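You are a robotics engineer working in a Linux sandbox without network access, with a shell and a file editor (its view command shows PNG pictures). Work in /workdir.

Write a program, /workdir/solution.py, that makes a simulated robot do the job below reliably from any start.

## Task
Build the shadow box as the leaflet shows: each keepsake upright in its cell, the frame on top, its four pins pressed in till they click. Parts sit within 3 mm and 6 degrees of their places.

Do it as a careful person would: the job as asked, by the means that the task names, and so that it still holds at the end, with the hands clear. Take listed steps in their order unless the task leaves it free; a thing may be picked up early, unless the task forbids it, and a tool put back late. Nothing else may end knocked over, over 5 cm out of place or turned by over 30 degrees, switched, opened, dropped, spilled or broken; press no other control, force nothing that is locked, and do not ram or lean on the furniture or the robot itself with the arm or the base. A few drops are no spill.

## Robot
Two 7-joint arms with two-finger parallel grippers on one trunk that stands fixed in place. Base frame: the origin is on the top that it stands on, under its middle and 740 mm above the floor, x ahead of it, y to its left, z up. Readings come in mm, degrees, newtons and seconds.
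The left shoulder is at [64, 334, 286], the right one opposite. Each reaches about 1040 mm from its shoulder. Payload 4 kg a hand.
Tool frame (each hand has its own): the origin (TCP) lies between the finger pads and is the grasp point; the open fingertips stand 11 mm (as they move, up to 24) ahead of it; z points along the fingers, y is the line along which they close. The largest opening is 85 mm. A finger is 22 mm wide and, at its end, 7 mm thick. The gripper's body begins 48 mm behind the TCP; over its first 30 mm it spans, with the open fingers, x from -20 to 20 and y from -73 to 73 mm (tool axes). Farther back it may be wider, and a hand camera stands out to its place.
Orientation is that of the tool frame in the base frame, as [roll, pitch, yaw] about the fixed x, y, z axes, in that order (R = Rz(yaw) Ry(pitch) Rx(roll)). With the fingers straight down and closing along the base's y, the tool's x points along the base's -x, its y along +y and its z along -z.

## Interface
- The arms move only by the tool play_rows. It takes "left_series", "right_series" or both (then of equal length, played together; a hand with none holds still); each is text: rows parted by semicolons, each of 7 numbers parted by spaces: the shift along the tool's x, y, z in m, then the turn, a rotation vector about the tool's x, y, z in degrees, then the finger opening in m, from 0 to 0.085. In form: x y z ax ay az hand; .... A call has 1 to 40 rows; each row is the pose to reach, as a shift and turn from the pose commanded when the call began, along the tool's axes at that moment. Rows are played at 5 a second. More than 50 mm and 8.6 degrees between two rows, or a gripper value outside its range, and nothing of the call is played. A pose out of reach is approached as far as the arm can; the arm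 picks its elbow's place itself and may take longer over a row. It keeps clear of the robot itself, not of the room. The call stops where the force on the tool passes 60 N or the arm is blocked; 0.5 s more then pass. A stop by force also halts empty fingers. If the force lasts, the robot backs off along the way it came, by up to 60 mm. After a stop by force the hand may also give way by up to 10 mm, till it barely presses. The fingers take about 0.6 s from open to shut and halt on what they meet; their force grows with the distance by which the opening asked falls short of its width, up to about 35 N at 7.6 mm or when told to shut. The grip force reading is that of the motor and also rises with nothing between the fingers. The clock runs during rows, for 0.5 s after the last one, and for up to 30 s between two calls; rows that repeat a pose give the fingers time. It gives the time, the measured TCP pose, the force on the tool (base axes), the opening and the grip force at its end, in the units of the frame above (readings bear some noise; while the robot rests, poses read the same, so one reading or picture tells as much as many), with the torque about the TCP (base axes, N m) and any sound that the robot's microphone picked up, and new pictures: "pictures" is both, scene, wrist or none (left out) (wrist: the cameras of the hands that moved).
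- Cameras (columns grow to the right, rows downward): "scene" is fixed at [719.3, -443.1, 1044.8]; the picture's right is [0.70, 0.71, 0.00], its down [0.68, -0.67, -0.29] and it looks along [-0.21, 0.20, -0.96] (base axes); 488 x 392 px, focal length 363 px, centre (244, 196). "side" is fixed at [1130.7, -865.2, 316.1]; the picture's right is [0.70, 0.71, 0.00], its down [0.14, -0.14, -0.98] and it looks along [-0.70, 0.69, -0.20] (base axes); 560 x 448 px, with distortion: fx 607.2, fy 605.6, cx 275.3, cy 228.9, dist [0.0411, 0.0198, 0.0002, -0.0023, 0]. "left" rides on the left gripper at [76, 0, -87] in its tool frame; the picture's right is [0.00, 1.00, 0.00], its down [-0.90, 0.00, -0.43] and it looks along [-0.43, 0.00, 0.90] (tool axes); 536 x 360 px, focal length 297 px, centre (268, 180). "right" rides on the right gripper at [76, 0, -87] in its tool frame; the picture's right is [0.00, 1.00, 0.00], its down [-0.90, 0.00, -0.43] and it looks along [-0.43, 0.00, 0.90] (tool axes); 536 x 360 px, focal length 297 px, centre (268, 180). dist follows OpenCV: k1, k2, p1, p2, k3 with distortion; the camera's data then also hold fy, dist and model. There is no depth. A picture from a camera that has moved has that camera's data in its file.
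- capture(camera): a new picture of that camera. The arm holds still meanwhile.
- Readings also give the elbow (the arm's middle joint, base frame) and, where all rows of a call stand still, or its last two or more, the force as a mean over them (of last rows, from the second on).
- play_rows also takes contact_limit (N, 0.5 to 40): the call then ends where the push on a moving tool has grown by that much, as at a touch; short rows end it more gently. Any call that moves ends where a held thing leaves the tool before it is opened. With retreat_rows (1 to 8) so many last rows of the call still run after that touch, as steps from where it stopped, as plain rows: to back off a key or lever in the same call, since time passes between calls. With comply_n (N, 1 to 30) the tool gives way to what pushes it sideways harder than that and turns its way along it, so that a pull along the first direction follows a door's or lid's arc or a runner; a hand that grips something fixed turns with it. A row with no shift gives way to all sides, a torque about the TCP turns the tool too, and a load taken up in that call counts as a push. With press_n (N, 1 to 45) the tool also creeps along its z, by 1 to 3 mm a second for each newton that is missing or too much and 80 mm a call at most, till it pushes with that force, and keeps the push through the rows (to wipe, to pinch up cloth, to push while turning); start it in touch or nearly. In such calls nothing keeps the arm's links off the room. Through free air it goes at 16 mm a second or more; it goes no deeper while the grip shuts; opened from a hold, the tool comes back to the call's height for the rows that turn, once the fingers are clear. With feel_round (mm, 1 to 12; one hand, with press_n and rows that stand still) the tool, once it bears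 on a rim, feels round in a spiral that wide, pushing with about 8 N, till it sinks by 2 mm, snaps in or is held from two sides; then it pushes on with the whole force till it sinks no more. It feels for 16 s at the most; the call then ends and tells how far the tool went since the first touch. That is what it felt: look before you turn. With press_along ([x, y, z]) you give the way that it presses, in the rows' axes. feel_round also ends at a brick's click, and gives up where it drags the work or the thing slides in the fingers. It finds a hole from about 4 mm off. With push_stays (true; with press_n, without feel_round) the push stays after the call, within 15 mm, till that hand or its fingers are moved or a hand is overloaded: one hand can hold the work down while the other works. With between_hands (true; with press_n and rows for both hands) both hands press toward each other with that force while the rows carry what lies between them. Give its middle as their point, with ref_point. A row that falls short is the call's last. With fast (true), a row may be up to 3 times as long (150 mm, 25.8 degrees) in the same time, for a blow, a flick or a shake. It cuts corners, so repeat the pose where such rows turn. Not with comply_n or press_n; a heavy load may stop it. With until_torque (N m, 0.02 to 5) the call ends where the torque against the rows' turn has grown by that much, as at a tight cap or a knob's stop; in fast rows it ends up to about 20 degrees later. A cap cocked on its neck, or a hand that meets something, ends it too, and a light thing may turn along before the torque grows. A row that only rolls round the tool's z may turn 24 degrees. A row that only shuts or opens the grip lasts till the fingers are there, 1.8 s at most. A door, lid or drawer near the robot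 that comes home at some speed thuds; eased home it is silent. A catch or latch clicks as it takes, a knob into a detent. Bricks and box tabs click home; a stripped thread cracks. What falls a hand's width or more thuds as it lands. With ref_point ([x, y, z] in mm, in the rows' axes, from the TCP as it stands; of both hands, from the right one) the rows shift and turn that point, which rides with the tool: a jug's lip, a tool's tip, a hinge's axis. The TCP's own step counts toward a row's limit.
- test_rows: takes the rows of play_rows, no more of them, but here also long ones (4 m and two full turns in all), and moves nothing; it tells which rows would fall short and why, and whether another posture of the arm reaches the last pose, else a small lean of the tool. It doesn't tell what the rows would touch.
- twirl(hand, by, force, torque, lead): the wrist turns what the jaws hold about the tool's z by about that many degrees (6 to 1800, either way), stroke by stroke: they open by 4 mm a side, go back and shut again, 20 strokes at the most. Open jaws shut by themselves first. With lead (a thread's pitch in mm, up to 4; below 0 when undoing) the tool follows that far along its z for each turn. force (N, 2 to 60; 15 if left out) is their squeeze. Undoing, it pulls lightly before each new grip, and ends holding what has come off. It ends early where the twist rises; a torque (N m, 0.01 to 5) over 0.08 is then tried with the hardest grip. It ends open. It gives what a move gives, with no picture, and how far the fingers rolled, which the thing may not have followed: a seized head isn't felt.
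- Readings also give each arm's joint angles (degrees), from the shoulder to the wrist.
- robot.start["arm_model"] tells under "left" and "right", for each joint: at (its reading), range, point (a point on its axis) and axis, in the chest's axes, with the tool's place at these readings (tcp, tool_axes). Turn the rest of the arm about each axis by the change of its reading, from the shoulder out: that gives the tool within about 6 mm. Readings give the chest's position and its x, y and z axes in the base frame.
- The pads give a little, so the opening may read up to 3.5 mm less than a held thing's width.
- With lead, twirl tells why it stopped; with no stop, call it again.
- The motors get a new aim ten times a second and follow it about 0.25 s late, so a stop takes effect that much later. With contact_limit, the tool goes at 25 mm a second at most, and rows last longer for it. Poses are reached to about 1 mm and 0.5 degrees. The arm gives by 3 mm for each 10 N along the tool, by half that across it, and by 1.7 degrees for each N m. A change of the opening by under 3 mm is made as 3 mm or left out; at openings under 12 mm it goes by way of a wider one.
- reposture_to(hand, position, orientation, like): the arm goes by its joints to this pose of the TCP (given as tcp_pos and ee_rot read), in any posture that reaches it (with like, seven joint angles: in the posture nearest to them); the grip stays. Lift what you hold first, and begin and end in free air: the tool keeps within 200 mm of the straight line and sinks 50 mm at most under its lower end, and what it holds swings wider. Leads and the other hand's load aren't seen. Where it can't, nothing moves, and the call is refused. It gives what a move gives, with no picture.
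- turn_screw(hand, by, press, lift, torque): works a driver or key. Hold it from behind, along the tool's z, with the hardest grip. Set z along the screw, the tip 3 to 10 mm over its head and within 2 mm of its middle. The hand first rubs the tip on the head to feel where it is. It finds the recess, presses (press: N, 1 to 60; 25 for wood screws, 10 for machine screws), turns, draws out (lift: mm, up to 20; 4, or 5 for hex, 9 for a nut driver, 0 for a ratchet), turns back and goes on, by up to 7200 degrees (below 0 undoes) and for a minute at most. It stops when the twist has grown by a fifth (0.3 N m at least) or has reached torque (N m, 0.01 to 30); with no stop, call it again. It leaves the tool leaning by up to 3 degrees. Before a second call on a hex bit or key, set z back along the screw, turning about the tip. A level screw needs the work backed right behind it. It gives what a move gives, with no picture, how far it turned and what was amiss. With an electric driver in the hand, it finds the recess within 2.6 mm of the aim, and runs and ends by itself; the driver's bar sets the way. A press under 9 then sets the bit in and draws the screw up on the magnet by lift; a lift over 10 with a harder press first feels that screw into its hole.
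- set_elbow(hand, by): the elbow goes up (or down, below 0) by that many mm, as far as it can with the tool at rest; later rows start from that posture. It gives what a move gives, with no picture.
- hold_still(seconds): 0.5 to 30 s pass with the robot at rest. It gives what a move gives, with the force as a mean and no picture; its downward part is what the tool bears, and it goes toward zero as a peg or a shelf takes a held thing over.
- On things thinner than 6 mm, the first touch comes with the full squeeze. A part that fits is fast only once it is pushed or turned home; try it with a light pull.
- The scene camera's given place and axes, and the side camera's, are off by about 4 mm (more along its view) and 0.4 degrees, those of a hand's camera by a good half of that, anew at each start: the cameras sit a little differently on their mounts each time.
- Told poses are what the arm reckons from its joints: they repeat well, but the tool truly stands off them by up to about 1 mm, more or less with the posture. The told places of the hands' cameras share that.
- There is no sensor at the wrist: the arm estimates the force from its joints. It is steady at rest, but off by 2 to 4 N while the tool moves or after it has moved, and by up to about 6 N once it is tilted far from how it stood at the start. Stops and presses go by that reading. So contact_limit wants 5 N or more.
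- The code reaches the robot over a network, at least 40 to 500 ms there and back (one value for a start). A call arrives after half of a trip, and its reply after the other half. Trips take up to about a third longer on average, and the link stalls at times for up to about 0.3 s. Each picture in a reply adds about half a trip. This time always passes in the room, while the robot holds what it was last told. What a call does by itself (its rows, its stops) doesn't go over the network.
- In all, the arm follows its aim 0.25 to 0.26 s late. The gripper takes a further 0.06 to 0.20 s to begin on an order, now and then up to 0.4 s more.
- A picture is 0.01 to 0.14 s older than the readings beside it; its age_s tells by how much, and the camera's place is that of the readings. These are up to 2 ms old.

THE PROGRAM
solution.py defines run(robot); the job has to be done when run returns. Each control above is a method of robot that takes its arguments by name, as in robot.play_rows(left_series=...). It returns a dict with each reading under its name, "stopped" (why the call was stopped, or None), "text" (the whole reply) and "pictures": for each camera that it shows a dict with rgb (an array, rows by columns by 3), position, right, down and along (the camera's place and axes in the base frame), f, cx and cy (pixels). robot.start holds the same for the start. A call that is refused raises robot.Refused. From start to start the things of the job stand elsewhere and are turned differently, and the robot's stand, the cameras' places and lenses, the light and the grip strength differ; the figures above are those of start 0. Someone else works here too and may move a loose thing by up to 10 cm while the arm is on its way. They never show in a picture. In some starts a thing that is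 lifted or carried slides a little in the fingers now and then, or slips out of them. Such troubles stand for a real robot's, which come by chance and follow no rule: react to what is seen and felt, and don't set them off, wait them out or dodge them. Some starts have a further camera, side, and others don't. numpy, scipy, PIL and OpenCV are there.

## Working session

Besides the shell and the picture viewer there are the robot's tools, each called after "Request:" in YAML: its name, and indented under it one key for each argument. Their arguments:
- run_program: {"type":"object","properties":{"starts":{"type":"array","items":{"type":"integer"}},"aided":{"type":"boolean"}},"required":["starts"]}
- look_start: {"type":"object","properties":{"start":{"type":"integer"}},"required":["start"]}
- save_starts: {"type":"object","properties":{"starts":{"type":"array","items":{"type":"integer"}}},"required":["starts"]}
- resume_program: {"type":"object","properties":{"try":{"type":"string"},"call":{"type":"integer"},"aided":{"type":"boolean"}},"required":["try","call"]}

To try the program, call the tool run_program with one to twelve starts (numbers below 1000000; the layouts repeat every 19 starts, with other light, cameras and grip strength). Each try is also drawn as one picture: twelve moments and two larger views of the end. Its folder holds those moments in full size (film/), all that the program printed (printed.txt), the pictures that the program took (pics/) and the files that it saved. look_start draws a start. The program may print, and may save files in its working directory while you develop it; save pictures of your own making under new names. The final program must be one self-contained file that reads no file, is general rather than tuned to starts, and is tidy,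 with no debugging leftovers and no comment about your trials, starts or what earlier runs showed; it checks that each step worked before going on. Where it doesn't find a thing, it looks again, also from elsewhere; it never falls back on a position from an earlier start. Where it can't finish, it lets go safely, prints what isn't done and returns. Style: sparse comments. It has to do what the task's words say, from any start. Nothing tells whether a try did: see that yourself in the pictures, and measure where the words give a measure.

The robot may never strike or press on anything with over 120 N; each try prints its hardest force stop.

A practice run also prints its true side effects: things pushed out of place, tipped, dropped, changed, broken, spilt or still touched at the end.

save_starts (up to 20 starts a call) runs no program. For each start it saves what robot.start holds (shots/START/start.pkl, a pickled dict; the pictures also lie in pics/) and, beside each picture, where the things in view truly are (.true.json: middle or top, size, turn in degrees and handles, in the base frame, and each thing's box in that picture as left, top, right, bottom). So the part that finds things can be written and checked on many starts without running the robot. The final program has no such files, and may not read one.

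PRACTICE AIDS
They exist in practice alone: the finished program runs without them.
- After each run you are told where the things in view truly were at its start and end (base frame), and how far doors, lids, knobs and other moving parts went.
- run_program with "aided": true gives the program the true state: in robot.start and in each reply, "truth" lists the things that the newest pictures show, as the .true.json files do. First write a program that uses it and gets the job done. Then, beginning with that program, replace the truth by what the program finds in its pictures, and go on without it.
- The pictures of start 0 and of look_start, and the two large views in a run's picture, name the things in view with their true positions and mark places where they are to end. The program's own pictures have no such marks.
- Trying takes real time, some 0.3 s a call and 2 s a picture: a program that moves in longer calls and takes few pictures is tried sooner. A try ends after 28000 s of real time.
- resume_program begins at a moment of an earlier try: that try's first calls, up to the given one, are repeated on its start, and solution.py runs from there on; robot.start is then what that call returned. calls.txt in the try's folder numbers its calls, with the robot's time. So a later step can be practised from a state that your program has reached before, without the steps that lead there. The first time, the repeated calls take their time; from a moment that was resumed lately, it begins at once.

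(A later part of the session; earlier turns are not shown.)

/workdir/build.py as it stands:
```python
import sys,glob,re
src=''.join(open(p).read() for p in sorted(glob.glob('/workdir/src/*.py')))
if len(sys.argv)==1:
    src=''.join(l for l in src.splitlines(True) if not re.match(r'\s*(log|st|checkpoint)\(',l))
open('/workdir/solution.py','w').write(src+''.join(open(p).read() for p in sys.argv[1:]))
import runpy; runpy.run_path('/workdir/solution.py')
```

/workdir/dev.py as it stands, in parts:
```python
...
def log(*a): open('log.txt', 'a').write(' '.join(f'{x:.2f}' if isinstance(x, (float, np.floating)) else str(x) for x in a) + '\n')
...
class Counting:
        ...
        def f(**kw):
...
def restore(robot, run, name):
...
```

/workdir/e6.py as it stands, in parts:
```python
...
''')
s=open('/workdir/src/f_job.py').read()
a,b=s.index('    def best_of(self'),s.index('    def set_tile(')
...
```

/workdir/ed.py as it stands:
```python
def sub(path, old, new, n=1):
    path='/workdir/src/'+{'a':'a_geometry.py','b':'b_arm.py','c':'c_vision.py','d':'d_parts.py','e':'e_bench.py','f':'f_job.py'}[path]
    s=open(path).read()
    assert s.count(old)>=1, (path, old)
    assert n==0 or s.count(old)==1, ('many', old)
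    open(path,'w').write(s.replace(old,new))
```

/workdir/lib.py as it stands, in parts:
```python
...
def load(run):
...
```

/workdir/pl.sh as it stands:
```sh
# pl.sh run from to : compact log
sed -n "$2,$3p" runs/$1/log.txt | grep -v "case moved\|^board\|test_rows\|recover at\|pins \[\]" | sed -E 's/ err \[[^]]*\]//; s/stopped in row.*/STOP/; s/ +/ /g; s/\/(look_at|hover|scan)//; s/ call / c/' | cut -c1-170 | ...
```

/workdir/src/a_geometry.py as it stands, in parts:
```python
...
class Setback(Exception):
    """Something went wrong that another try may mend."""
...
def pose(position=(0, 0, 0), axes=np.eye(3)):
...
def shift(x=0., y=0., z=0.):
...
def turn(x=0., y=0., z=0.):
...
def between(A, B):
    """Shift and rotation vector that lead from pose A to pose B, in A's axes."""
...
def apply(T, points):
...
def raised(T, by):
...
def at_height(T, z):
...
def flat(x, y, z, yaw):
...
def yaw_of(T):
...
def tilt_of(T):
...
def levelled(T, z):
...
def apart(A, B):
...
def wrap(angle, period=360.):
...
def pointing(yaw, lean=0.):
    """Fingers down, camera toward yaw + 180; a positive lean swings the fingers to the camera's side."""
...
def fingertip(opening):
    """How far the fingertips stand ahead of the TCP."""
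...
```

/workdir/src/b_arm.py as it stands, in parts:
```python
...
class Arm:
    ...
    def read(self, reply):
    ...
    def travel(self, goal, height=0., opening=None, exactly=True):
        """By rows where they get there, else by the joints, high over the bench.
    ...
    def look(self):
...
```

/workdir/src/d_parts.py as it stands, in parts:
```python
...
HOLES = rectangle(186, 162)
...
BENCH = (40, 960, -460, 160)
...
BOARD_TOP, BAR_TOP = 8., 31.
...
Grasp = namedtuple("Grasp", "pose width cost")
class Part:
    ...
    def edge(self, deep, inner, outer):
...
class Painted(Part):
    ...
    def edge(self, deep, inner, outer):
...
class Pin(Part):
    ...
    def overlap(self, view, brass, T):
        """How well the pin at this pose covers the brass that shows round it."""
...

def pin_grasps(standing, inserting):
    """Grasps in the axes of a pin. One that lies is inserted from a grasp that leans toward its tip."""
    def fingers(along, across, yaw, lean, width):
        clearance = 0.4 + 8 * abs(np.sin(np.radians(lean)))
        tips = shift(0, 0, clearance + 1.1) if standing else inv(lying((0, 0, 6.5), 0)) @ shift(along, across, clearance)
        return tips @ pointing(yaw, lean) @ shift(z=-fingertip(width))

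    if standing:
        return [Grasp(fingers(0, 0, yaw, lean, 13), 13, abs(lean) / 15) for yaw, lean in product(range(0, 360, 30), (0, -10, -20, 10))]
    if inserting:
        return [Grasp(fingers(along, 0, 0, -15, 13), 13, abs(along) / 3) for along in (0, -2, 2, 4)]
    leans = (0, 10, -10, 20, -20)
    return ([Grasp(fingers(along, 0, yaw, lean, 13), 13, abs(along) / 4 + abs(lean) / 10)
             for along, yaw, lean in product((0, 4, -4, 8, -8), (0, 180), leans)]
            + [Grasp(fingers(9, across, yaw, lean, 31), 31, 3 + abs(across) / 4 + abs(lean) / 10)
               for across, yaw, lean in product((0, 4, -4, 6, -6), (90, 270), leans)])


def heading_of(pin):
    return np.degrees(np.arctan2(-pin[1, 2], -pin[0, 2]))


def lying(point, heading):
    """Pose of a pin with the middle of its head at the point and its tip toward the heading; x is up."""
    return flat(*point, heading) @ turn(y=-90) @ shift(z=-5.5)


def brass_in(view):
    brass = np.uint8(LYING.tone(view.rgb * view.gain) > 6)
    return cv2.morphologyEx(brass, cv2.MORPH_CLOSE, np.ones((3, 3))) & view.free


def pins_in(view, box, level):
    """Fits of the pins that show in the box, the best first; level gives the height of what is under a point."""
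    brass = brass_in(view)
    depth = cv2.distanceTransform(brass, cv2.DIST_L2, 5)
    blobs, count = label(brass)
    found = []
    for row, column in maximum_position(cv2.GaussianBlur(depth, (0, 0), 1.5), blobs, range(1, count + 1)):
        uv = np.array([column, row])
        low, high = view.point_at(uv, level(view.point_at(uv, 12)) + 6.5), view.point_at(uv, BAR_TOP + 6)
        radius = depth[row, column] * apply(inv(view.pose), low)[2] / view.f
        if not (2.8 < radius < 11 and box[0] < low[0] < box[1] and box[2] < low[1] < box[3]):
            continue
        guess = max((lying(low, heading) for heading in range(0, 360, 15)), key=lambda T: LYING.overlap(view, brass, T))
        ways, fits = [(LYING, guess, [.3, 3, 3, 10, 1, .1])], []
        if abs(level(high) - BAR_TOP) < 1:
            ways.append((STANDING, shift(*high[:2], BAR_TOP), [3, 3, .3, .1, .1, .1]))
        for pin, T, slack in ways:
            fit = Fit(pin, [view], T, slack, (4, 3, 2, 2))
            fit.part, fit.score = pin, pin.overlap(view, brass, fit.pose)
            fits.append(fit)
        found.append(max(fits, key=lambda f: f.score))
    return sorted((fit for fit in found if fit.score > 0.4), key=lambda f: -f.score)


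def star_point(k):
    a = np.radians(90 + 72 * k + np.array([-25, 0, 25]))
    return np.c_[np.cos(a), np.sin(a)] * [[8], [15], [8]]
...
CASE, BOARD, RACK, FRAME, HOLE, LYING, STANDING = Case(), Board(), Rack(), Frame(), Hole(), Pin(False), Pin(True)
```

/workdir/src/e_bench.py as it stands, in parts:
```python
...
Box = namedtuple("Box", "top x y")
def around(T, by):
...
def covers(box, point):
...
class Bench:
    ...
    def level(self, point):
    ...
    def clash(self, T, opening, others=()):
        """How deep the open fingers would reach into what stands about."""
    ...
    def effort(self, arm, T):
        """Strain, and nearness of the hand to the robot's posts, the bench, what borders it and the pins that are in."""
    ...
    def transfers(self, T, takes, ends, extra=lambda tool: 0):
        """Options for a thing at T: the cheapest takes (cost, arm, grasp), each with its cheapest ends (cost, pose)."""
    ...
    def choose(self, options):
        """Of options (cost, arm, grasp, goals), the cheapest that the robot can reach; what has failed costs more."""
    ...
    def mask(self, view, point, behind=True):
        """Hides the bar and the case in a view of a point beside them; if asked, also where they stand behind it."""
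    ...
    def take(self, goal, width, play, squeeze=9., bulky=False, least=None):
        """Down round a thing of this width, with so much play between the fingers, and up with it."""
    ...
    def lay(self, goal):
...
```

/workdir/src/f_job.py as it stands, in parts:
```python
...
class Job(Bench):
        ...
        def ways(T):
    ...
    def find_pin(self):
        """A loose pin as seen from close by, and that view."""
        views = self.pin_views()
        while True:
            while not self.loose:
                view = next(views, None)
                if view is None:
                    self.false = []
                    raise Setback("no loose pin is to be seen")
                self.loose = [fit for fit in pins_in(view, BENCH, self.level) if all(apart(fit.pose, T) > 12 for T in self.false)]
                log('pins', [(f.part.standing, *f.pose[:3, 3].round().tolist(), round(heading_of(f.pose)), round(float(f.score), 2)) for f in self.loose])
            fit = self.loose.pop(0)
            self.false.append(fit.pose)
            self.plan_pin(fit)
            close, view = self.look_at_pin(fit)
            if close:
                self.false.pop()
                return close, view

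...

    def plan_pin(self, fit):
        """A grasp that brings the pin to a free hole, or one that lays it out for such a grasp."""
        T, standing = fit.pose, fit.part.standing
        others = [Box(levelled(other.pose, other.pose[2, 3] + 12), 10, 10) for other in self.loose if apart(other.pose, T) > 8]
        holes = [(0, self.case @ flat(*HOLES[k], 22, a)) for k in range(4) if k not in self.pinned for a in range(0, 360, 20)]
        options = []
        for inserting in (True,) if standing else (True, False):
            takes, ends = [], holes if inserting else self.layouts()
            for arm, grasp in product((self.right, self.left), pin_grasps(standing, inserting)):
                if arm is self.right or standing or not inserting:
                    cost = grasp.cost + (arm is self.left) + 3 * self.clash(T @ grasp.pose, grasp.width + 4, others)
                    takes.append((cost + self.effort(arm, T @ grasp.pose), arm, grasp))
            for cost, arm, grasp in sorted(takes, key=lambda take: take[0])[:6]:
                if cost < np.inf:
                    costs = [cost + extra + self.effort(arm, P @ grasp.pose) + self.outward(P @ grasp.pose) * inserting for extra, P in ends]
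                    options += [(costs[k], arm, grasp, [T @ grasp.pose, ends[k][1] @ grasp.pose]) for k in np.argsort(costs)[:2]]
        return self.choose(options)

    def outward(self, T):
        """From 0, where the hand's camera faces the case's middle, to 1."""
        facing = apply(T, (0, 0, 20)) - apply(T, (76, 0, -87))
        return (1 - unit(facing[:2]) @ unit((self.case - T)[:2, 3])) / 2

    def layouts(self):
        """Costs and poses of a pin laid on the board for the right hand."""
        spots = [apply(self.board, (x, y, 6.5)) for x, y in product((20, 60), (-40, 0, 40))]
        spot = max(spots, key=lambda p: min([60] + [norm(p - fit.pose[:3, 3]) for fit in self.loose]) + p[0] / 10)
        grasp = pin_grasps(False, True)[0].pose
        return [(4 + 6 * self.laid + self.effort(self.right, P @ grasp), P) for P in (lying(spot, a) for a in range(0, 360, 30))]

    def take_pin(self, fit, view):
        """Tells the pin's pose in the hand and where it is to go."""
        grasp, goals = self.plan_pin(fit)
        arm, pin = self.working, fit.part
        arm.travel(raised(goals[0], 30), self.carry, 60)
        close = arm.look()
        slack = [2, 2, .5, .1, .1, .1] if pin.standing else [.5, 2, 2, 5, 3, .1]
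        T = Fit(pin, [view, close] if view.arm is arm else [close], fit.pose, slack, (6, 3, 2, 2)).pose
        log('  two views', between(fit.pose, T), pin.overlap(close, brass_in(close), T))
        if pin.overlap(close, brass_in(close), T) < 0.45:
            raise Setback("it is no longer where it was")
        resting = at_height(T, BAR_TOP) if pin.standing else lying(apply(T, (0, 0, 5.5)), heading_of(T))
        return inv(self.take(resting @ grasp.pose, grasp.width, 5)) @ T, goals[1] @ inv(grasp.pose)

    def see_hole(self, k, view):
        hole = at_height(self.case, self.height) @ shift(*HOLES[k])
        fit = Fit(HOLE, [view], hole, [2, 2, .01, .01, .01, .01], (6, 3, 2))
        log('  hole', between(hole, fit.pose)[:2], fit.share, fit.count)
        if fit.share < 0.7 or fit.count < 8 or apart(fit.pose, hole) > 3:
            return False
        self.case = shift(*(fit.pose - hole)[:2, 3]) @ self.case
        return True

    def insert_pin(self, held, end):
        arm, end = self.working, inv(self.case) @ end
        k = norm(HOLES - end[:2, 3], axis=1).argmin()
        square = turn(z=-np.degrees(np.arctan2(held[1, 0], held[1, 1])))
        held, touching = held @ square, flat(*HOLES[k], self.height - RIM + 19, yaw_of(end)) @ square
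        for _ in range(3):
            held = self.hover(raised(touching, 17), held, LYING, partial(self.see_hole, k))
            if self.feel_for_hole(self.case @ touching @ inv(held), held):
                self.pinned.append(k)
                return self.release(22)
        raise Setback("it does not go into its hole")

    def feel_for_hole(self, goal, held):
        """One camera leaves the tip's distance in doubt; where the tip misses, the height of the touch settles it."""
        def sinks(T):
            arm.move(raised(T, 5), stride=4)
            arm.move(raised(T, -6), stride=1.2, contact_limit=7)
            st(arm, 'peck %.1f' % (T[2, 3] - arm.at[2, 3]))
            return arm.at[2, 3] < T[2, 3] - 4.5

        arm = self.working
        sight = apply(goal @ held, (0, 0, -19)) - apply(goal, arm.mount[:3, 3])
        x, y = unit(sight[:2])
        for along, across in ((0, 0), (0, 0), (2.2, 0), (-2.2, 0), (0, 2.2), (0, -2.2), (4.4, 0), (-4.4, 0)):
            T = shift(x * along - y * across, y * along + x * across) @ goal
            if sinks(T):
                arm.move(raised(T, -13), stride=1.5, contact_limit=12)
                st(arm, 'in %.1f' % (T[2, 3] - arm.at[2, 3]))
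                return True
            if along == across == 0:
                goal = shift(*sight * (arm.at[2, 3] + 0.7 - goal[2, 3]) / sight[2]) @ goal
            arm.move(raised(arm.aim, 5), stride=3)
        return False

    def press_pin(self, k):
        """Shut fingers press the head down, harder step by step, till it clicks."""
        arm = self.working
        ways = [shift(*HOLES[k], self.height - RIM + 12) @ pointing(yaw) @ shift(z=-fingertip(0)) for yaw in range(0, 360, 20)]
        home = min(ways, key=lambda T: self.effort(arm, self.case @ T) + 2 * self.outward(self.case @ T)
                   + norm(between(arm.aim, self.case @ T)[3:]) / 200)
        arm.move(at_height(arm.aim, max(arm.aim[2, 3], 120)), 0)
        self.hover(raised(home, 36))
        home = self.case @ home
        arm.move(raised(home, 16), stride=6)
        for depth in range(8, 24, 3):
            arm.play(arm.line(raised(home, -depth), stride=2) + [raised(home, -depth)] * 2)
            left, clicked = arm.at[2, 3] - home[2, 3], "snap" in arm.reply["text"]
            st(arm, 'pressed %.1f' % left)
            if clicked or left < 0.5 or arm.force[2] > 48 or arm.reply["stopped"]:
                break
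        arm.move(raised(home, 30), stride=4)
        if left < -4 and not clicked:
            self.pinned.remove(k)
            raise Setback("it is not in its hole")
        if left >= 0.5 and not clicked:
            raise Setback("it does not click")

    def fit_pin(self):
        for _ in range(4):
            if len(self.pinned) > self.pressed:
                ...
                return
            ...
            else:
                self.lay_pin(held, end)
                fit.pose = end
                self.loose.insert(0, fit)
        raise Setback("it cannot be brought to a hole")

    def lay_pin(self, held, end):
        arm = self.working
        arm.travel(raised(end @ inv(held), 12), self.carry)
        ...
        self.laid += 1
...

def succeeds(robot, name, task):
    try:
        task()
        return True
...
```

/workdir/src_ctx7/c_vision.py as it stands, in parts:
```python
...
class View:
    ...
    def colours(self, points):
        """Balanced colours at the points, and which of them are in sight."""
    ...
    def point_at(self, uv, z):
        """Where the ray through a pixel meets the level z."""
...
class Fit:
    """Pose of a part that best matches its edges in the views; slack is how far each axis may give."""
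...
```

View /workdir/v/a.png

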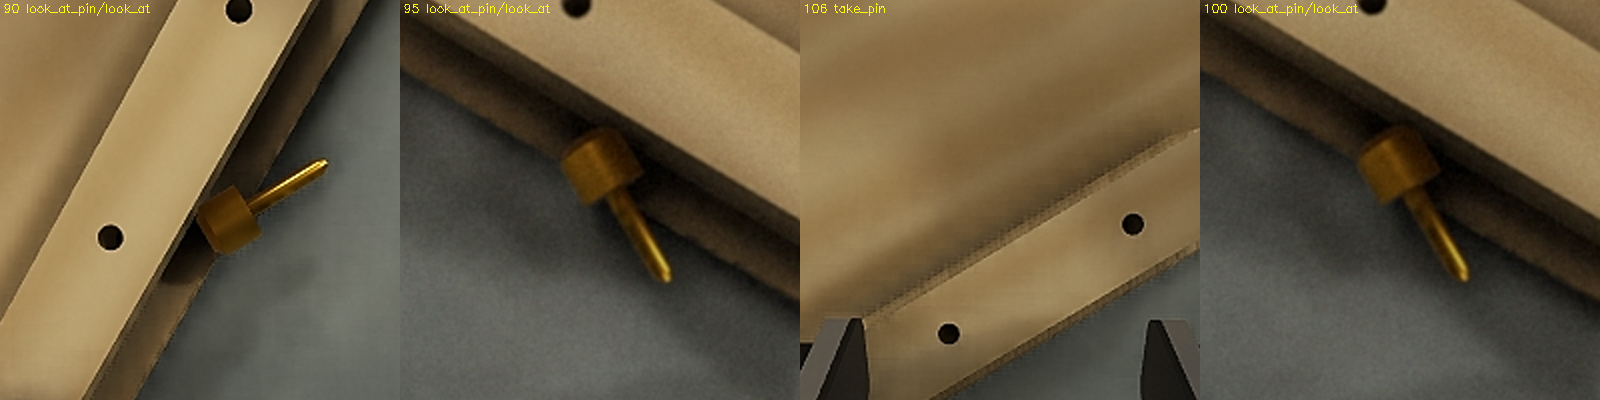

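```bash
cd /workdir && cat > e7.py <<'E'
from ed import sub
s=open('/workdir/src/d_parts.py').read()
a,b=s.index('def pin_grasps('),s.index('def brass_in(')
s=s[:a]+'''def heading_of(pin):
    return np.degrees(np.arctan2(-pin[1, 2], -pin[0, 2]))


def lying(point, heading):
    """Pose of a pin with the middle of its head at the point and its tip toward the heading; x is up."""
    return flat(*point, heading) @ turn(y=-90) @ shift(z=-5.5)


def upended(point):
    return shift(*point) @ turn(180) @ shift(z=-5.5)


def pin_grasp(pin, place, lean, width, cost):
    """The fingertips just over a place on the ground, where the pin has this pose."""
    tips = raised(place, 0.4 + 8 * abs(np.sin(np.radians(lean))))
    return Grasp(inv(pin) @ tips @ pointing(0, lean) @ shift(z=-fingertip(width)), width, cost)


def grasps_round(pin, leans):
    return [pin_grasp(pin, turn(z=yaw), lean, 13, abs(lean) / 15) for yaw, lean in product(range(0, 360, 30), leans)]


def grasps_to_insert():
    """Of a lying pin, leaning toward its tip."""
    return [pin_grasp(lying((0, 0, 6.5), 0), shift(along), -15, 13, abs(along) / 3) for along in (0, -2, 2, 4)]


def grasps_to_shift(yaws):
    """Of a lying pin, at these yaws to it and square to it. A pin taken askew turns as the fingers shut."""
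    pin, grasps = lying((0, 0, 6.5), 0), []
    for yaw, quarter in product([0, *yaws], range(0, 360, 90)):
        span = apply(turn(z=-yaw - quarter) @ pin, np.vstack(LYING.bodies))[:, 1]
        width, askew = np.ptp(span), min(3, abs(wrap(yaw, 90)) / 8)
        for aside, lean in product((0, 3, -3, 6, -6) + (8, -8) * int(width < 24), (0, 10, -10, 20, -20)):
            place = turn(z=yaw + quarter) @ shift(aside, span.min() + width / 2)
            grasps.append(pin_grasp(pin, place, lean, width, (width - 13) / 6 + askew + abs(aside) / 4 + abs(lean) / 10))
    return grasps


'''+s[b:]
open('/workdir/src/d_parts.py','w').write(s)
sub('d','''        ways, fits = [(LYING, guess, [.3, 3, 3, 10, 1, .1])], []
        if abs(level(high) - BAR_TOP) < 1:
            ways.append((STANDING, shift(*high[:2], BAR_TOP), [3, 3, .3, .1, .1, .1]))
        for pin, T, slack in ways:
            fit = Fit(pin, [view], T, slack, (4, 3, 2, 2))
            fit.part, fit.score = pin, pin.overlap(view, brass, fit.pose)
''','''        ways, fits = [("lying", LYING, guess), ("upended", LYING, upended(low))], []
        if abs(level(high) - BAR_TOP) < 1:
            ways.append(("standing", STANDING, shift(*high[:2], BAR_TOP)))
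        for stance, pin, T in ways:
            fit = Fit(pin, [view], T, [.3, 3, 3, 10, 1, .1] if stance == "lying" else [3, 3, .3, .1, .1, .1], (4, 3, 2, 2))
            fit.stance, fit.part = stance, pin
            fit.score = pin.overlap(view, brass, fit.pose) - 0.06 * (stance == "upended")
''')
sub('d','''box[2] < low[1] < box[3]):''','''box[2] < low[1] < box[3]) or on_leaflet(low):''')
sub('d','''def brass_in(''','''def on_leaflet(point):
    return point[0] > 330 and point[1] > 70


def brass_in(''')
s=open('/workdir/src/f_job.py').read()
s=s.replace('f.part.standing','f.stance')
a,b=s.index('    def plan_pin('),s.index('    def outward(')
s=s[:a]+'''    def plan_pin(self, fit):
        """A grasp that brings the pin to a free hole, or one that lays it out for such a grasp."""
        T, both = fit.pose, (self.right, self.left)
        others = [Box(levelled(other.pose, other.pose[2, 3] + 12), 10, 10) for other in self.loose if apart(other.pose, T) > 8]
        holes = [(0, self.case @ flat(*HOLES[k], 22, a)) for k in range(4) if k not in self.pinned for a in range(0, 360, 20)]

        def takes(arms, grasps):
            costs = [grasp.cost + 3 * self.clash(T @ grasp.pose, grasp.width + 4, others) for grasp in grasps]
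            return [(costs[k] + (arm is self.left) + self.effort(arm, T @ grasps[k].pose), arm, grasps[k])
                    for arm, k in product(arms, np.argsort(costs)[:120])]

        if fit.stance == "standing":
            options = self.transfers(T, takes(both, grasps_round(shift(z=-1.1), (0, -10, -20, 10))), holes, self.outward)
        elif fit.stance == "upended":
            toppling = [(cost, raised(P, 2) @ shift(z=5.5) @ turn(y=-50) @ shift(z=-5.5)) for cost, P in self.layouts()]
            options = self.transfers(T, takes(both, grasps_round(upended((0, 0, 6.5)), (20, -20))), toppling)
        else:
            yaws = [wrap(yaw_of(P) - heading_of(T), 90) for P in (self.board, self.case)]
            options = (self.transfers(T, takes(both[:1], grasps_to_insert()), holes, self.outward)
                       + self.transfers(T, takes(both, grasps_to_shift(yaws)), self.layouts()))
        return self.choose(options)

'''+s[b:]
open('/workdir/src/f_job.py','w').write(s)
sub('f','pin_grasps(False, True)[0]','grasps_to_insert()[0]')
sub('f','''        arm, pin = self.working, fit.part
        arm.travel(raised(goals[0], 30), self.carry, 60)
        close = arm.look()
        slack = [2, 2, .5, .1, .1, .1] if pin.standing else [.5, 2, 2, 5, 3, .1]
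        T = Fit(pin, [view, close] if view.arm is arm else [close], fit.pose, slack, (6, 3, 2, 2)).pose
        log('  two views', between(fit.pose, T), pin.overlap(close, brass_in(close), T))
        if pin.overlap(close, brass_in(close), T) < 0.45:
            raise Setback("it is no longer where it was")
        resting = at_height(T, BAR_TOP) if pin.standing else lying(apply(T, (0, 0, 5.5)), heading_of(T))
        return inv(self.take(resting @ grasp.pose, grasp.width, 5)) @ T, goals[1] @ inv(grasp.pose)
''','''        arm, pin, T = self.working, fit.part, fit.pose
        arm.travel(raised(goals[0], 30), self.carry, 60)
        close = arm.look()
        self.mask(close, T[:3, 3], behind=False)
        if close.colours(apply(T, np.vstack(pin.bodies)))[1].mean() > 0.5:
            slack = [.5, 2, 2, 5, 3, .1] if fit.stance == "lying" else [2, 2, .5, .1, .1, .1]
            T = Fit(pin, [view, close] if view.arm is arm else [close], T, slack, (6, 3, 2, 2)).pose
            log('  two views', between(fit.pose, T), pin.overlap(close, brass_in(close), T))
            if pin.overlap(close, brass_in(close), T) < 0.4:
                raise Setback("it is no longer where it was")
        resting = lying(apply(T, (0, 0, 5.5)), heading_of(T)) if fit.stance == "lying" else at_height(T, fit.pose[2, 3])
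        gripped = self.take(resting @ grasp.pose, grasp.width, 5, squeeze=grasp.width - 4, least=9)
        return inv(gripped) @ T, goals[1] @ inv(grasp.pose)
''')
sub('f','raised(touching, 17)','raised(touching, 14)')
sub('f','fit.share < 0.7 or fit.count < 8 or apart(fit.pose, hole) > 3','fit.share < 0.7 or fit.count < 6.5 or apart(fit.pose, hole) > 3')
sub('f','''            if along == across == 0:
                goal = shift(*sight * (arm.at[2, 3] + 0.7 - goal[2, 3]) / sight[2]) @ goal
''','''            early = arm.at[2, 3] + 0.7 - goal[2, 3]
            if abs(early) > 6:
                raise Setback("it does not sit in the fingers as it should")
            if along == across == 0:
                goal = shift(*sight * early / sight[2]) @ goal
''')
sub('f','range(8, 24, 3)','range(8, 33, 3)')
sub('f','''                self.lay_pin(held, end)
                fit.pose = end
''','''                self.lay(end @ inv(held))
                self.laid += 1
                fit.stance, fit.pose = "lying", lying(apply(end, (0, 0, 5.5)), heading_of(end))
''')
s=open('/workdir/src/f_job.py').read()
a,b=s.index('\n    def lay_pin('),s.index('\n\ndef succeeds(')
open('/workdir/src/f_job.py','w').write(s[:a]+s[b:])
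E
python3 e7.py; cat > t19.py <<'E'
from lib import *
import time,sys
def job_of(run,cp):
    i=int(run.split('start')[1]); start=pickle.load(open(f'shots/{i%19}/start.pkl','rb'))
    job=restore(types.SimpleNamespace(start=start),run,cp); job.use=lambda a:None; job.false=[]
    for a in (job.left,job.right): a.detour=lambda *k:0
    return job
if __name__=='__main__':
  for a in sys.argv[1:]:
    run,ks=a.split(':'); vs=load(run); job=job_of(run,4)
    for k in map(int,ks.split(',')):
        fs=pins_in(vs[k],BENCH,job.level)
        print(run,k,[(f.stance,*f.pose[:3,3].round(1).tolist(),round(heading_of(f.pose)),round(float(f.score),2)) for f in fs])
        if fs:
            t=time.time(); g,goals=job.plan_pin(fs[0]); print('    ',open('log.txt').readlines()[-1].strip(),'clash %.1f'%job.clash(goals[0],g.width+4),goals[1][:3,3],'tilt end',round(tilt_of(goals[1]@inv(g.pose))),'t %.1f'%(time.time()-t))
E
python3 t19.py 043_start9:93,96,98,99,100,102,103,110 043_start15:90,95; grep -n "look_at_pin" runs/043_start{3,6,19}/log.txt | awk '{print $1,$2}' | tr '\n' ' ' | sed 's/runs.//g;s/.log.txt//g'
```

```text
043_start9 93 [('lying', 396.7, -264.1, 6.5, 97, 0.86), ('lying', 431.4, -274.0, 54.2, -44, 0.78)]
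     plan left 8.00 3.00 31.00 clash 0.0 [ 300.72 -215.61   31.9 ] tilt end 90 t 1.7
043_start9 96 [('upended', 397.7, -279.5, 12.6, -90, 0.84), ('upended', 434.5, -271.4, 59.3, -177, 0.65)]
     plan right 5.81 1.33 13 clash 0.0 [ 309.82 -207.47   36.04] tilt end 140 t 0.2
043_start9 98 [('upended', 314.0, -215.9, 20.6, -43, 0.89)]
     plan right 5.47 1.33 13 clash 0.0 [ 305.24 -204.71   34.08] tilt end 140 t 0.3
043_start9 99 [('upended', 311.1, -216.6, 20.3, 61, 0.83)]
     plan right 5.47 1.33 13 clash 0.0 [ 305.24 -204.71   34.08] tilt end 140 t 0.3
043_start9 100 [('upended', 312.3, -214.2, 20.7, -49, 0.91)]
     plan right 5.47 1.33 13 clash 0.0 [ 305.24 -204.71   34.08] tilt end 140 t 0.4
043_start9 102 [('upended', 311.1, -215.6, 20.7, -68, 0.91)]
     plan right 5.47 1.33 13 clash 0.0 [ 305.24 -204.71   34.08] tilt end 140 t 0.5
043_start9 103 [('lying', 309.0, -212.1, 14.4, 118, 0.87)]
     plan right 2.87 0.00 13 clash 0.7 [ 612.01 -286.55   69.79] tilt end 0 t 2.0
043_start9 110 [('lying', 196.0, 46.9, 6.4, -79, 0.84)]
     plan right 0.31 0.00 13 clash 0.0 [ 612.01 -286.55   69.79] tilt end 0 t 1.6
043_start15 90 [('lying', 203.0, -29.0, 6.5, 152, 0.83)]
     plan right 17.44 9.17 28.99 clash 1.4 [ 301.12 -200.17   33.37] tilt end 90 t 1.6
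043_start15 95 [('lying', 202.0, -29.4, 14.7, 151, 0.86)]
     plan left 12.16 7.16 28.94 clash 0.0 [ 298.9  -212.64   32.07] tilt end 90 t 1.7
043_start3:294: #75 043_start3:306: #78 043_start3:325: #82 043_start3:338: #85 043_start3:352: #87 043_start3:366: #90 043_start6:293: #73 043_start6:301: #75 043_start6:320: #79 043_start6:333: #82 043_start6:369: #88 043_start6:381: #91 043_start6:397: #94 043_start6:416: #98 043_start6:428: #101 043_start6:441: #104 043_start6:455: #107 043_start6:467: #110 043_start19:268: #65 043_start19:287: #69 043_start19:297: #71 043_start19:316: #75 043_start19:324: #77 043_start19:353: #81 043_start19:360: #83 043_start19:365: #85 043_start19:380: #89 043_start19:388: #91 
```

```bash
cd /workdir && cat > e8.py <<'E'
from ed import sub
sub('f','pins_in(view, BENCH, self.level)','pins_in(view, BENCH, self.footing)')
sub('f','around(fit.pose, 30), self.level)','around(fit.pose, 30), self.footing)')
sub('f','''    def pin_views(self):''','''    def footing(self, point):
        """The height of what a pin's head lies on; beside the board it could not lie so near the edge."""
        return max(self.level(point), BOARD_TOP * covers(Box(self.board, 128, 145), point))

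    def pin_views(self):''')
E
python3 e8.py; cat > t20.py <<'E'
from t19 import *
for run in sys.argv[1:]:
    vs=load(run); job=job_of(run,4); out=[]
    for k,v in enumerate(vs):
        if 'look_at_pin' not in v.name: continue
        c=v.point_at(np.array([268,130]),14)
        fs=[f for f in pins_in(v,around(shift(*c),25),job.footing) if f.score>.55]
        if fs:
            f=fs[0]; g,goals=job.plan_pin(f); cl=job.clash(goals[0],g.width+4)
            out.append(f"{k}:{f.stance[0]}{f.score:.2f} z{f.pose[2,3]:.0f} w{g.width:.0f} c{g.cost:.0f}"+(f" CL{cl:.1f}" if cl else ''))
    print(run,' | '.join(out))
E
python3 t20.py 043_start3 043_start6 043_start15 > v/o1 & python3 t20.py 043_start19 043_start18 043_start12 043_start4; wait; cat v/o1
```

```text
043_start19 65:s0.94 z31 w13 c0 | 69:l0.92 z14 w31 c3 CL0.4 | 71:l0.90 z14 w13 c0 | 75:l0.83 z6 w31 c5 | 77:l0.90 z14 w13 c0 | 85:l0.81 z7 w29 c7 | 89:l0.82 z7 w29 c6 | 91:l0.92 z14 w13 c0 CL0.2
043_start18 66:l0.91 z14 w31 c3 CL0.2 | 68:l0.89 z14 w13 c0 | 71:l0.88 z14 w13 c0 | 75:l0.82 z6 w13 c0 | 79:l0.81 z6 w13 c0 | 81:l0.88 z14 w13 c0 | 85:l0.82 z6 w13 c2 | 87:l0.91 z15 w13 c0
043_start12 89:s0.92 z31 w13 c0 | 93:l0.88 z7 w13 c2 | 95:l0.90 z14 w13 c0 | 99:l0.79 z6 w13 c0 | 101:l0.90 z14 w13 c0 | 110:l0.86 z6 w13 c0 | 124:l0.84 z7 w13 c0 | 126:l0.91 z15 w13 c0 | 132:l0.91 z15 w13 c0 CL0.1
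043_start3 75:l0.92 z15 w13 c0 CL0.3 | 78:l0.90 z15 w13 c0 CL0.1 | 82:l0.83 z6 w13 c2 | 85:l0.81 z6 w13 c2 | 87:l0.84 z6 w13 c2 | 90:l0.84 z6 w13 c0
043_start6 73:l0.88 z14 w31 c3 CL0.3 | 75:l0.90 z14 w13 c0 | 79:l0.86 z6 w30 c6 | 82:s0.89 z31 w13 c0 | 88:l0.85 z14 w31 c3 | 91:l0.83 z14 w31 c3 | 94:l0.79 z6 w13 c0 | 98:l0.86 z14 w31 c3 | 101:l0.84 z15 w31 c3 | 104:l0.84 z14 w31 c3 CL0.3 | 107:l0.84 z14 w31 c3 | 110:l0.84 z14 w31 c3
043_start15 68:l0.89 z14 w29 c6 | 70:l0.86 z14 w13 c0 CL0.2 | 74:s0.91 z31 w13 c0 | 78:l0.85 z14 w30 c6 CL0.1 | 81:l0.84 z14 w30 c6 | 83:l0.88 z15 w13 c0 | 90:l0.80 z14 w29 c7 | 95:l0.86 z15 w29 c7 | 100:l0.83 z15 w29 c7 CL0.0 | 105:l0.81 z14 w29 c7 | 117:l0.62 z43 w13 c0 CL0.5Traceback (most recent call last):
  File "/workdir/t20.py", line 9, in <module>
    f=fs[0]; g,goals=job.plan_pin(f); cl=job.clash(goals[0],g.width+4)
                     ~~~~~~~~~~~~^^^
  File "/workdir/src/f_job.py", line 372, in plan_pin
    return self.choose(options)
           ~~~~~~~~~~~^^^^^^^^^
  File "/workdir/src/e_bench.py", line 110, in choose
    raise Setback("it is out of reach")
lib.Setback: it is out of reach
```

```bash
cd /workdir && ./pl.sh 043_start6 366 480 | cut -c1-140 | head -48; grep -n "look_at_pin" -A1 runs/043_start4/log.txt | grep close | cut -c1-150
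```

```text
pins [(False, 189.0, -61.0, 14.0, 116, 0.48), (False, 386.0, 8.0, 6.0, -120, 0.43)]
 plan right 8.00 4.00 31
 #88 look_at_pin r c462 close [(False, 190.2, -55.0, 14.3, -98, 0.85)]
 plan right 7.75 3.00 31
 #89 take_pin r c465 two views [ 0.72 -0.07 0.12 0.19 -1.29 -0. ] 0.40
SETBACK a pin it is no longer where it was
STEP a pin 894.70
 #90 pin_views r c470pins [(False, 190.0, -53.0, 15.0, -83, 0.56), (False, 384.0, 14.0, 6.0, -175, 0.47)]
 plan right 7.95 3.00 31
 #91 look_at_pin r c473 close [(False, 190.1, -54.9, 14.4, -95, 0.83)]
 plan right 10.67 3.00 31
 #92 take_pin r c480 two views [ 0.27 -0.35 0.19 -1.24 5.67 -0.01] 0.39
SETBACK a pin it is no longer where it was
STEP a pin 915.90
 #93 pin_views r c485pins [(False, 383.0, 14.0, 6.0, -173, 0.46), (False, 190.0, -59.0, 14.0, 94, 0.42)]
 plan right 1.46 0.00 13
 #94 look_at_pin r c488 close [(False, 382.0, 14.7, 6.3, -174, 0.79)]
 plan right 1.40 0.00 13
 #95 take_pin r c491 two views [-1.25 -0.12 0.15 0.32 -0.07 -0. ] 0.57
 in the way at [393.9 17.6 26.1] F [-0.5 -1.3 2.7] w 18.00 STOP
 gripped at [394. 17.6 26.2] F [-0.6 -0.8 1.4] w 12.90 
 #96 insert_pin r c497 in hand [ 1. -0.79 -0.49 -1.26 -0.96 0. ] 0.96 47.00 12.90
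 hole [0.42 1.04] 1.00 10.00
 peck 6.6 at [ 492.3 -125. 73.5] F [-1.7 -0.6 1.6] w 12.90 
 in 12.0 at [ 492.1 -125. 68.1] F [-1.4 -1. 5.4] w 12.90 
 #97 press_pin r c505 pressed -1.3 at [ 482.5 -105.6 83.1] F [-3.1 -2.6 13.7] w 0.00 ['heard: snap']
 cp 1 c508
STEP a pin 965.10
 reposture right [-10.3 59.6 -74.7 95.1 60. 73.8 65.3]
 plan right 7.96 3.00 31
 #98 look_at_pin r c513 close [(False, 189.8, -55.1, 14.3, -97, 0.86)]
 plan right 7.87 3.00 31
 #99 take_pin r c516 two views [ 0.72 -0.09 -0. -0.22 0.97 -0. ] 0.42
SETBACK a pin it is no longer where it was
STEP a pin 990.20
 #100 pin_views r c521pins [(False, 190.0, -61.0, 14.0, 115, 0.45)]
 plan right 8.00 4.00 31
 #101 look_at_pin r c524 close [(False, 190.1, -54.6, 14.5, -95, 0.84)]
 plan left 8.00 3.00 31
 #102 take_pin l c530 two views [ 0.32 -0.7 -0.76 -3.22 -3.68 0.01] 0.87
 in the way at [188.6 -58. 53.8] F [2.9 0.8 2.5] w 36.00 STOP
SETBACK a pin something is in the way of the fingers
STEP a pin 1022.30
 #103 pin_views r c540pins [(False, 188.0, -60.0, 15.0, 114, 0.41)]
 plan right 8.00 4.00 31
 #104 look_at_pin r c543 close [(False, 190.1, -55.0, 14.4, -96, 0.84)]
 plan left 12.02 3.00 31
 #105 take_pin l c549 two views [ 0.4 -0.58 -0.05 -2.45 -2.44 0.01] 0.87
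412-  close [(False, 215.8, -81.4, 14.4, 33, 0.87)]
420-  close [(False, 300.6, -213.8, 14.4, 180, 0.89)]
438-  close [(False, 257.9, -78.0, 14.3, 20, 0.83)]
446-  close [(False, 301.0, -212.2, 14.6, 153, 0.91)]
467-  close [(True, 319.8, -49.4, 31.1, 6, 0.93)]
485-  close [(False, 73.2, -48.1, 6.3, 87, 0.85)]
493-  close [(False, 301.5, -212.2, 14.5, 154, 0.91)]
```

```bash
cd /workdir && cat t14.py | head -20; grep "^board" runs/043_start6/log.txt; rm -f v/a.png; python3 t14.py 043_start6:98,99,102
```

```text
from lib import *
import sys,re
def wire(im,v,T,pts,s,crop,col=(255,0,255)):
    p=(v.project(apply(T,pts))+.5-np.array(crop[:2]))*s
    n=len(p)//2
    for a,b in [(i,(i+1)%n) for i in range(n)]+[(n+i,n+(i+1)%n) for i in range(n)]+[(i,n+i) for i in range(n)]:
        cv2.line(im,tuple(np.int32(p[a]*16).tolist()),tuple(np.int32(p[b]*16).tolist()),col,1,cv2.LINE_AA,4)
def board_at(run,k):
    L=open(f'runs/{run}/log.txt').read(); L=L[:L.index(f'#{k} ')]
    b=[float(x) for x in re.findall(r'^board \[(.*?)\]',L,re.M)[-1].split()]
    return flat(b[0],b[1],8,b[3])
if __name__=='__main__':
  ims=[]
  for a in sys.argv[1:]:
    run,ks=a.split(':'); vs=load(run+'/')
    for k in map(int,ks.split(',')):
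        B=board_at(run,k); crop=(118,20,418,240); im=show(vs[k],s=2,crop=crop)
        wire(im,vs[k],B,BOARD.body,2,crop,(0,255,0)); wire(im,vs[k],B,prism(rectangle(200,24,0,122.5),0,23),2,crop); ims.append(im)
  mont(ims,'v/a.png',2)
board [ 300.4 -173.8    7.9    0.3    0. ] 0.84 224.50
board [ 300.1 -173.7    8.     0.2    0. ] 1.00 152.00
board [ 300.2 -168.8    8.     1.3    0. ] 1.00 154.00
board [ 300.6 -169.3    7.9    1.2    0. ] 1.00 154.00
board [ 300.7 -168.7    7.9    1.2    0. ] 1.00 154.00
board [ 300.4 -168.8    8.     1.2    0. ] 1.00 154.00
board [ 300.7 -168.8    7.9    1.2    0. ] 1.00 154.00
board [ 300.7 -169.     8.     1.2    0. ] 1.00 154.00
board [ 300.7 -168.8    7.9    1.2    0. ] 1.00 155.00
board [ 300.7 -168.7    7.9    1.2    0. ] 1.00 155.00
```

View /workdir/v/a.png

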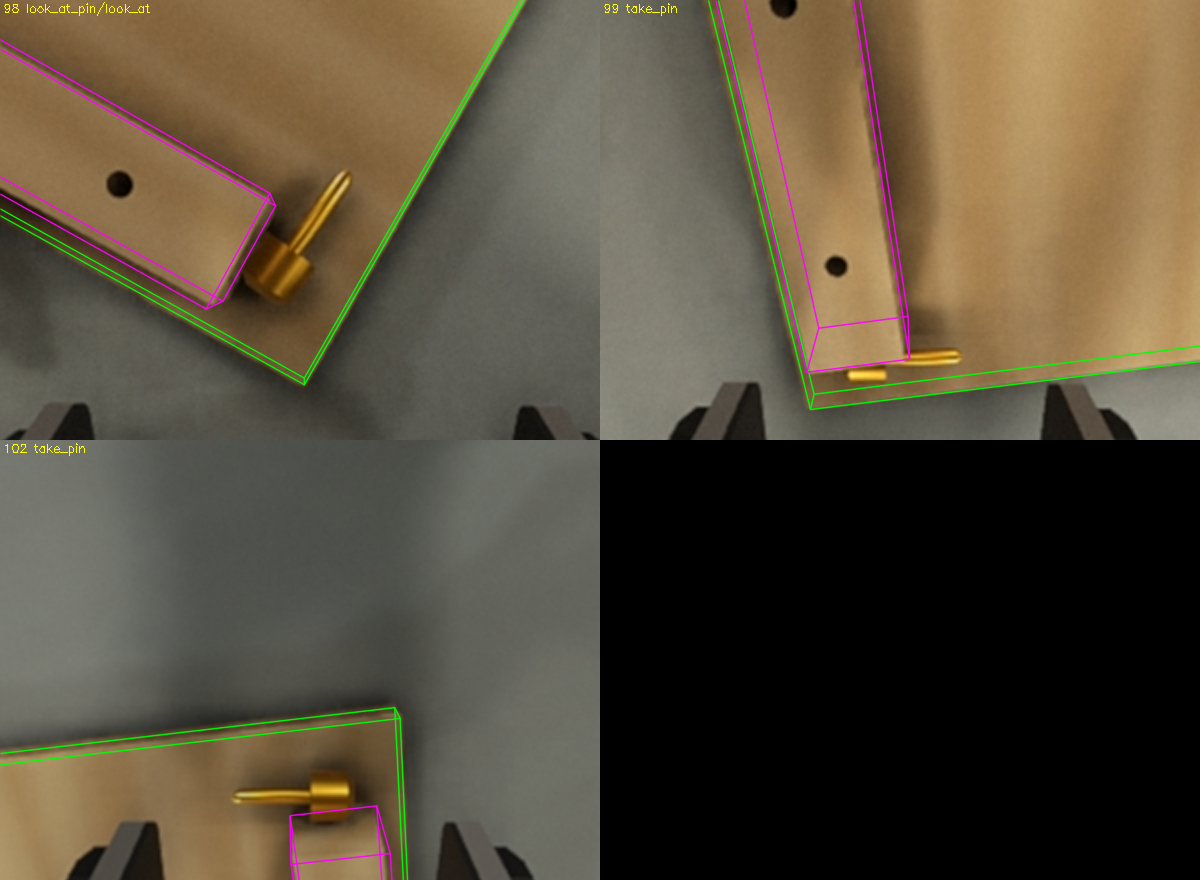

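```bash
cd /workdir && cat > e9.py <<'E'
from ed import sub
sub('a','''    """Points up the outer corners of both fingers, in the tool frame."""
    profile = ([(8, 7.5, 0)] + [(11, 7.5, up) for up in range(3, 38, 2)]
''','''    """Points up the corners of both fingers, in the tool frame."""
    profile = ([(8, 7.5, 0), (8, 0, 0), (11, 0, 3), (11, 0, 20)] + [(11, 7.5, up) for up in range(3, 38, 2)]
''')
E
python3 e9.py; sed -i 's/f=fs\[0\]; g,goals=job.plan_pin(f); cl/f=fs[0]\n            try: g,goals=job.plan_pin(f)\n            except Setback: out.append(f"{k} OUT {f.pose[:3,3]}"); continue\n            cl/' t20.py; python3 t20.py 043_start6 > v/o1 & python3 t20.py 043_start4; wait; cat v/o1; python3 build.py dev.py
```

```text
043_start4 98:l0.87 z14 w13 c2 | 100:l0.89 z14 w13 c0 | 104:l0.83 z14 w30 c5 CL0.2 | 106:l0.91 z15 w13 c0 | 110:s0.93 z31 w13 c0 | 114 OUT [ 73.17 -48.11   6.29] | 116:l0.91 z15 w13 c0 CL0.1
043_start6 73:l0.88 z14 w31 c3 CL0.3 | 75:l0.90 z14 w13 c0 | 79:l0.86 z6 w30 c6 | 82:s0.89 z31 w13 c0 | 88:l0.85 z14 w31 c4 | 91:l0.83 z14 w31 c4 | 94:l0.79 z6 w13 c0 | 98:l0.86 z14 w31 c4 | 101:l0.84 z15 w31 c4 | 104:l0.84 z14 w31 c4 CL0.3 | 107:l0.84 z14 w31 c4 | 110:l0.84 z14 w31 c4
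```

```bash
cd /workdir && cat > e10.py <<'E'
from ed import sub
sub('f','''            costs = [grasp.cost + 3 * self.clash(T @ grasp.pose, grasp.width + 4, others) for grasp in grasps]
            return [(costs[k] + (arm is self.left) + self.effort(arm, T @ grasps[k].pose), arm, grasps[k])
                    for arm, k in product(arms, np.argsort(costs)[:120])]
''','''            costs = [grasp.cost + 3 * self.clash(T @ grasp.pose, grasp.width + 4, others) for grasp in grasps]
            for arm in arms:
                ways = ((costs[k] + (arm is self.left) + self.effort(arm, T @ grasps[k].pose), arm, grasps[k])
                        for k in np.argsort(costs))
                yield from islice((way for way in ways if way[0] < np.inf), 60)
''')
sub('a','import chain, product','import chain, islice, product')
sub('d','product([0, *yaws], range(0, 360, 90))','product([0, 25, -25, *yaws], range(0, 360, 90))')
sub('d','(0, 10, -10, 20, -20)):\n            place','range(-30, 31, 10)):\n            place')
E
python3 e10.py; python3 t19.py 043_start4:114,104 043_start6:98; python3 build.py dev.py
```

```text
043_start4 114 [('lying', 73.2, -48.1, 6.3, 87, 0.85)]
     plan right 12.89 5.00 31.00 clash 0.0 [ 298.64 -205.9    33.22] tilt end 90 t 1.1
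043_start4 104 [('lying', 257.9, -78.0, 14.3, 20, 0.83), ('lying', 327.3, -52.5, 37.4, -1, 0.44)]
     plan right 11.72 5.35 30.17 clash 0.2 [ 302.41 -207.72   31.97] tilt end 90 t 1.1
043_start6 98 [('lying', 189.8, -55.1, 14.3, -97, 0.86)]
     plan right 9.42 4.50 31.00 clash 0.0 [ 361.28 -202.74   31.9 ] tilt end 90 t 1.9
```

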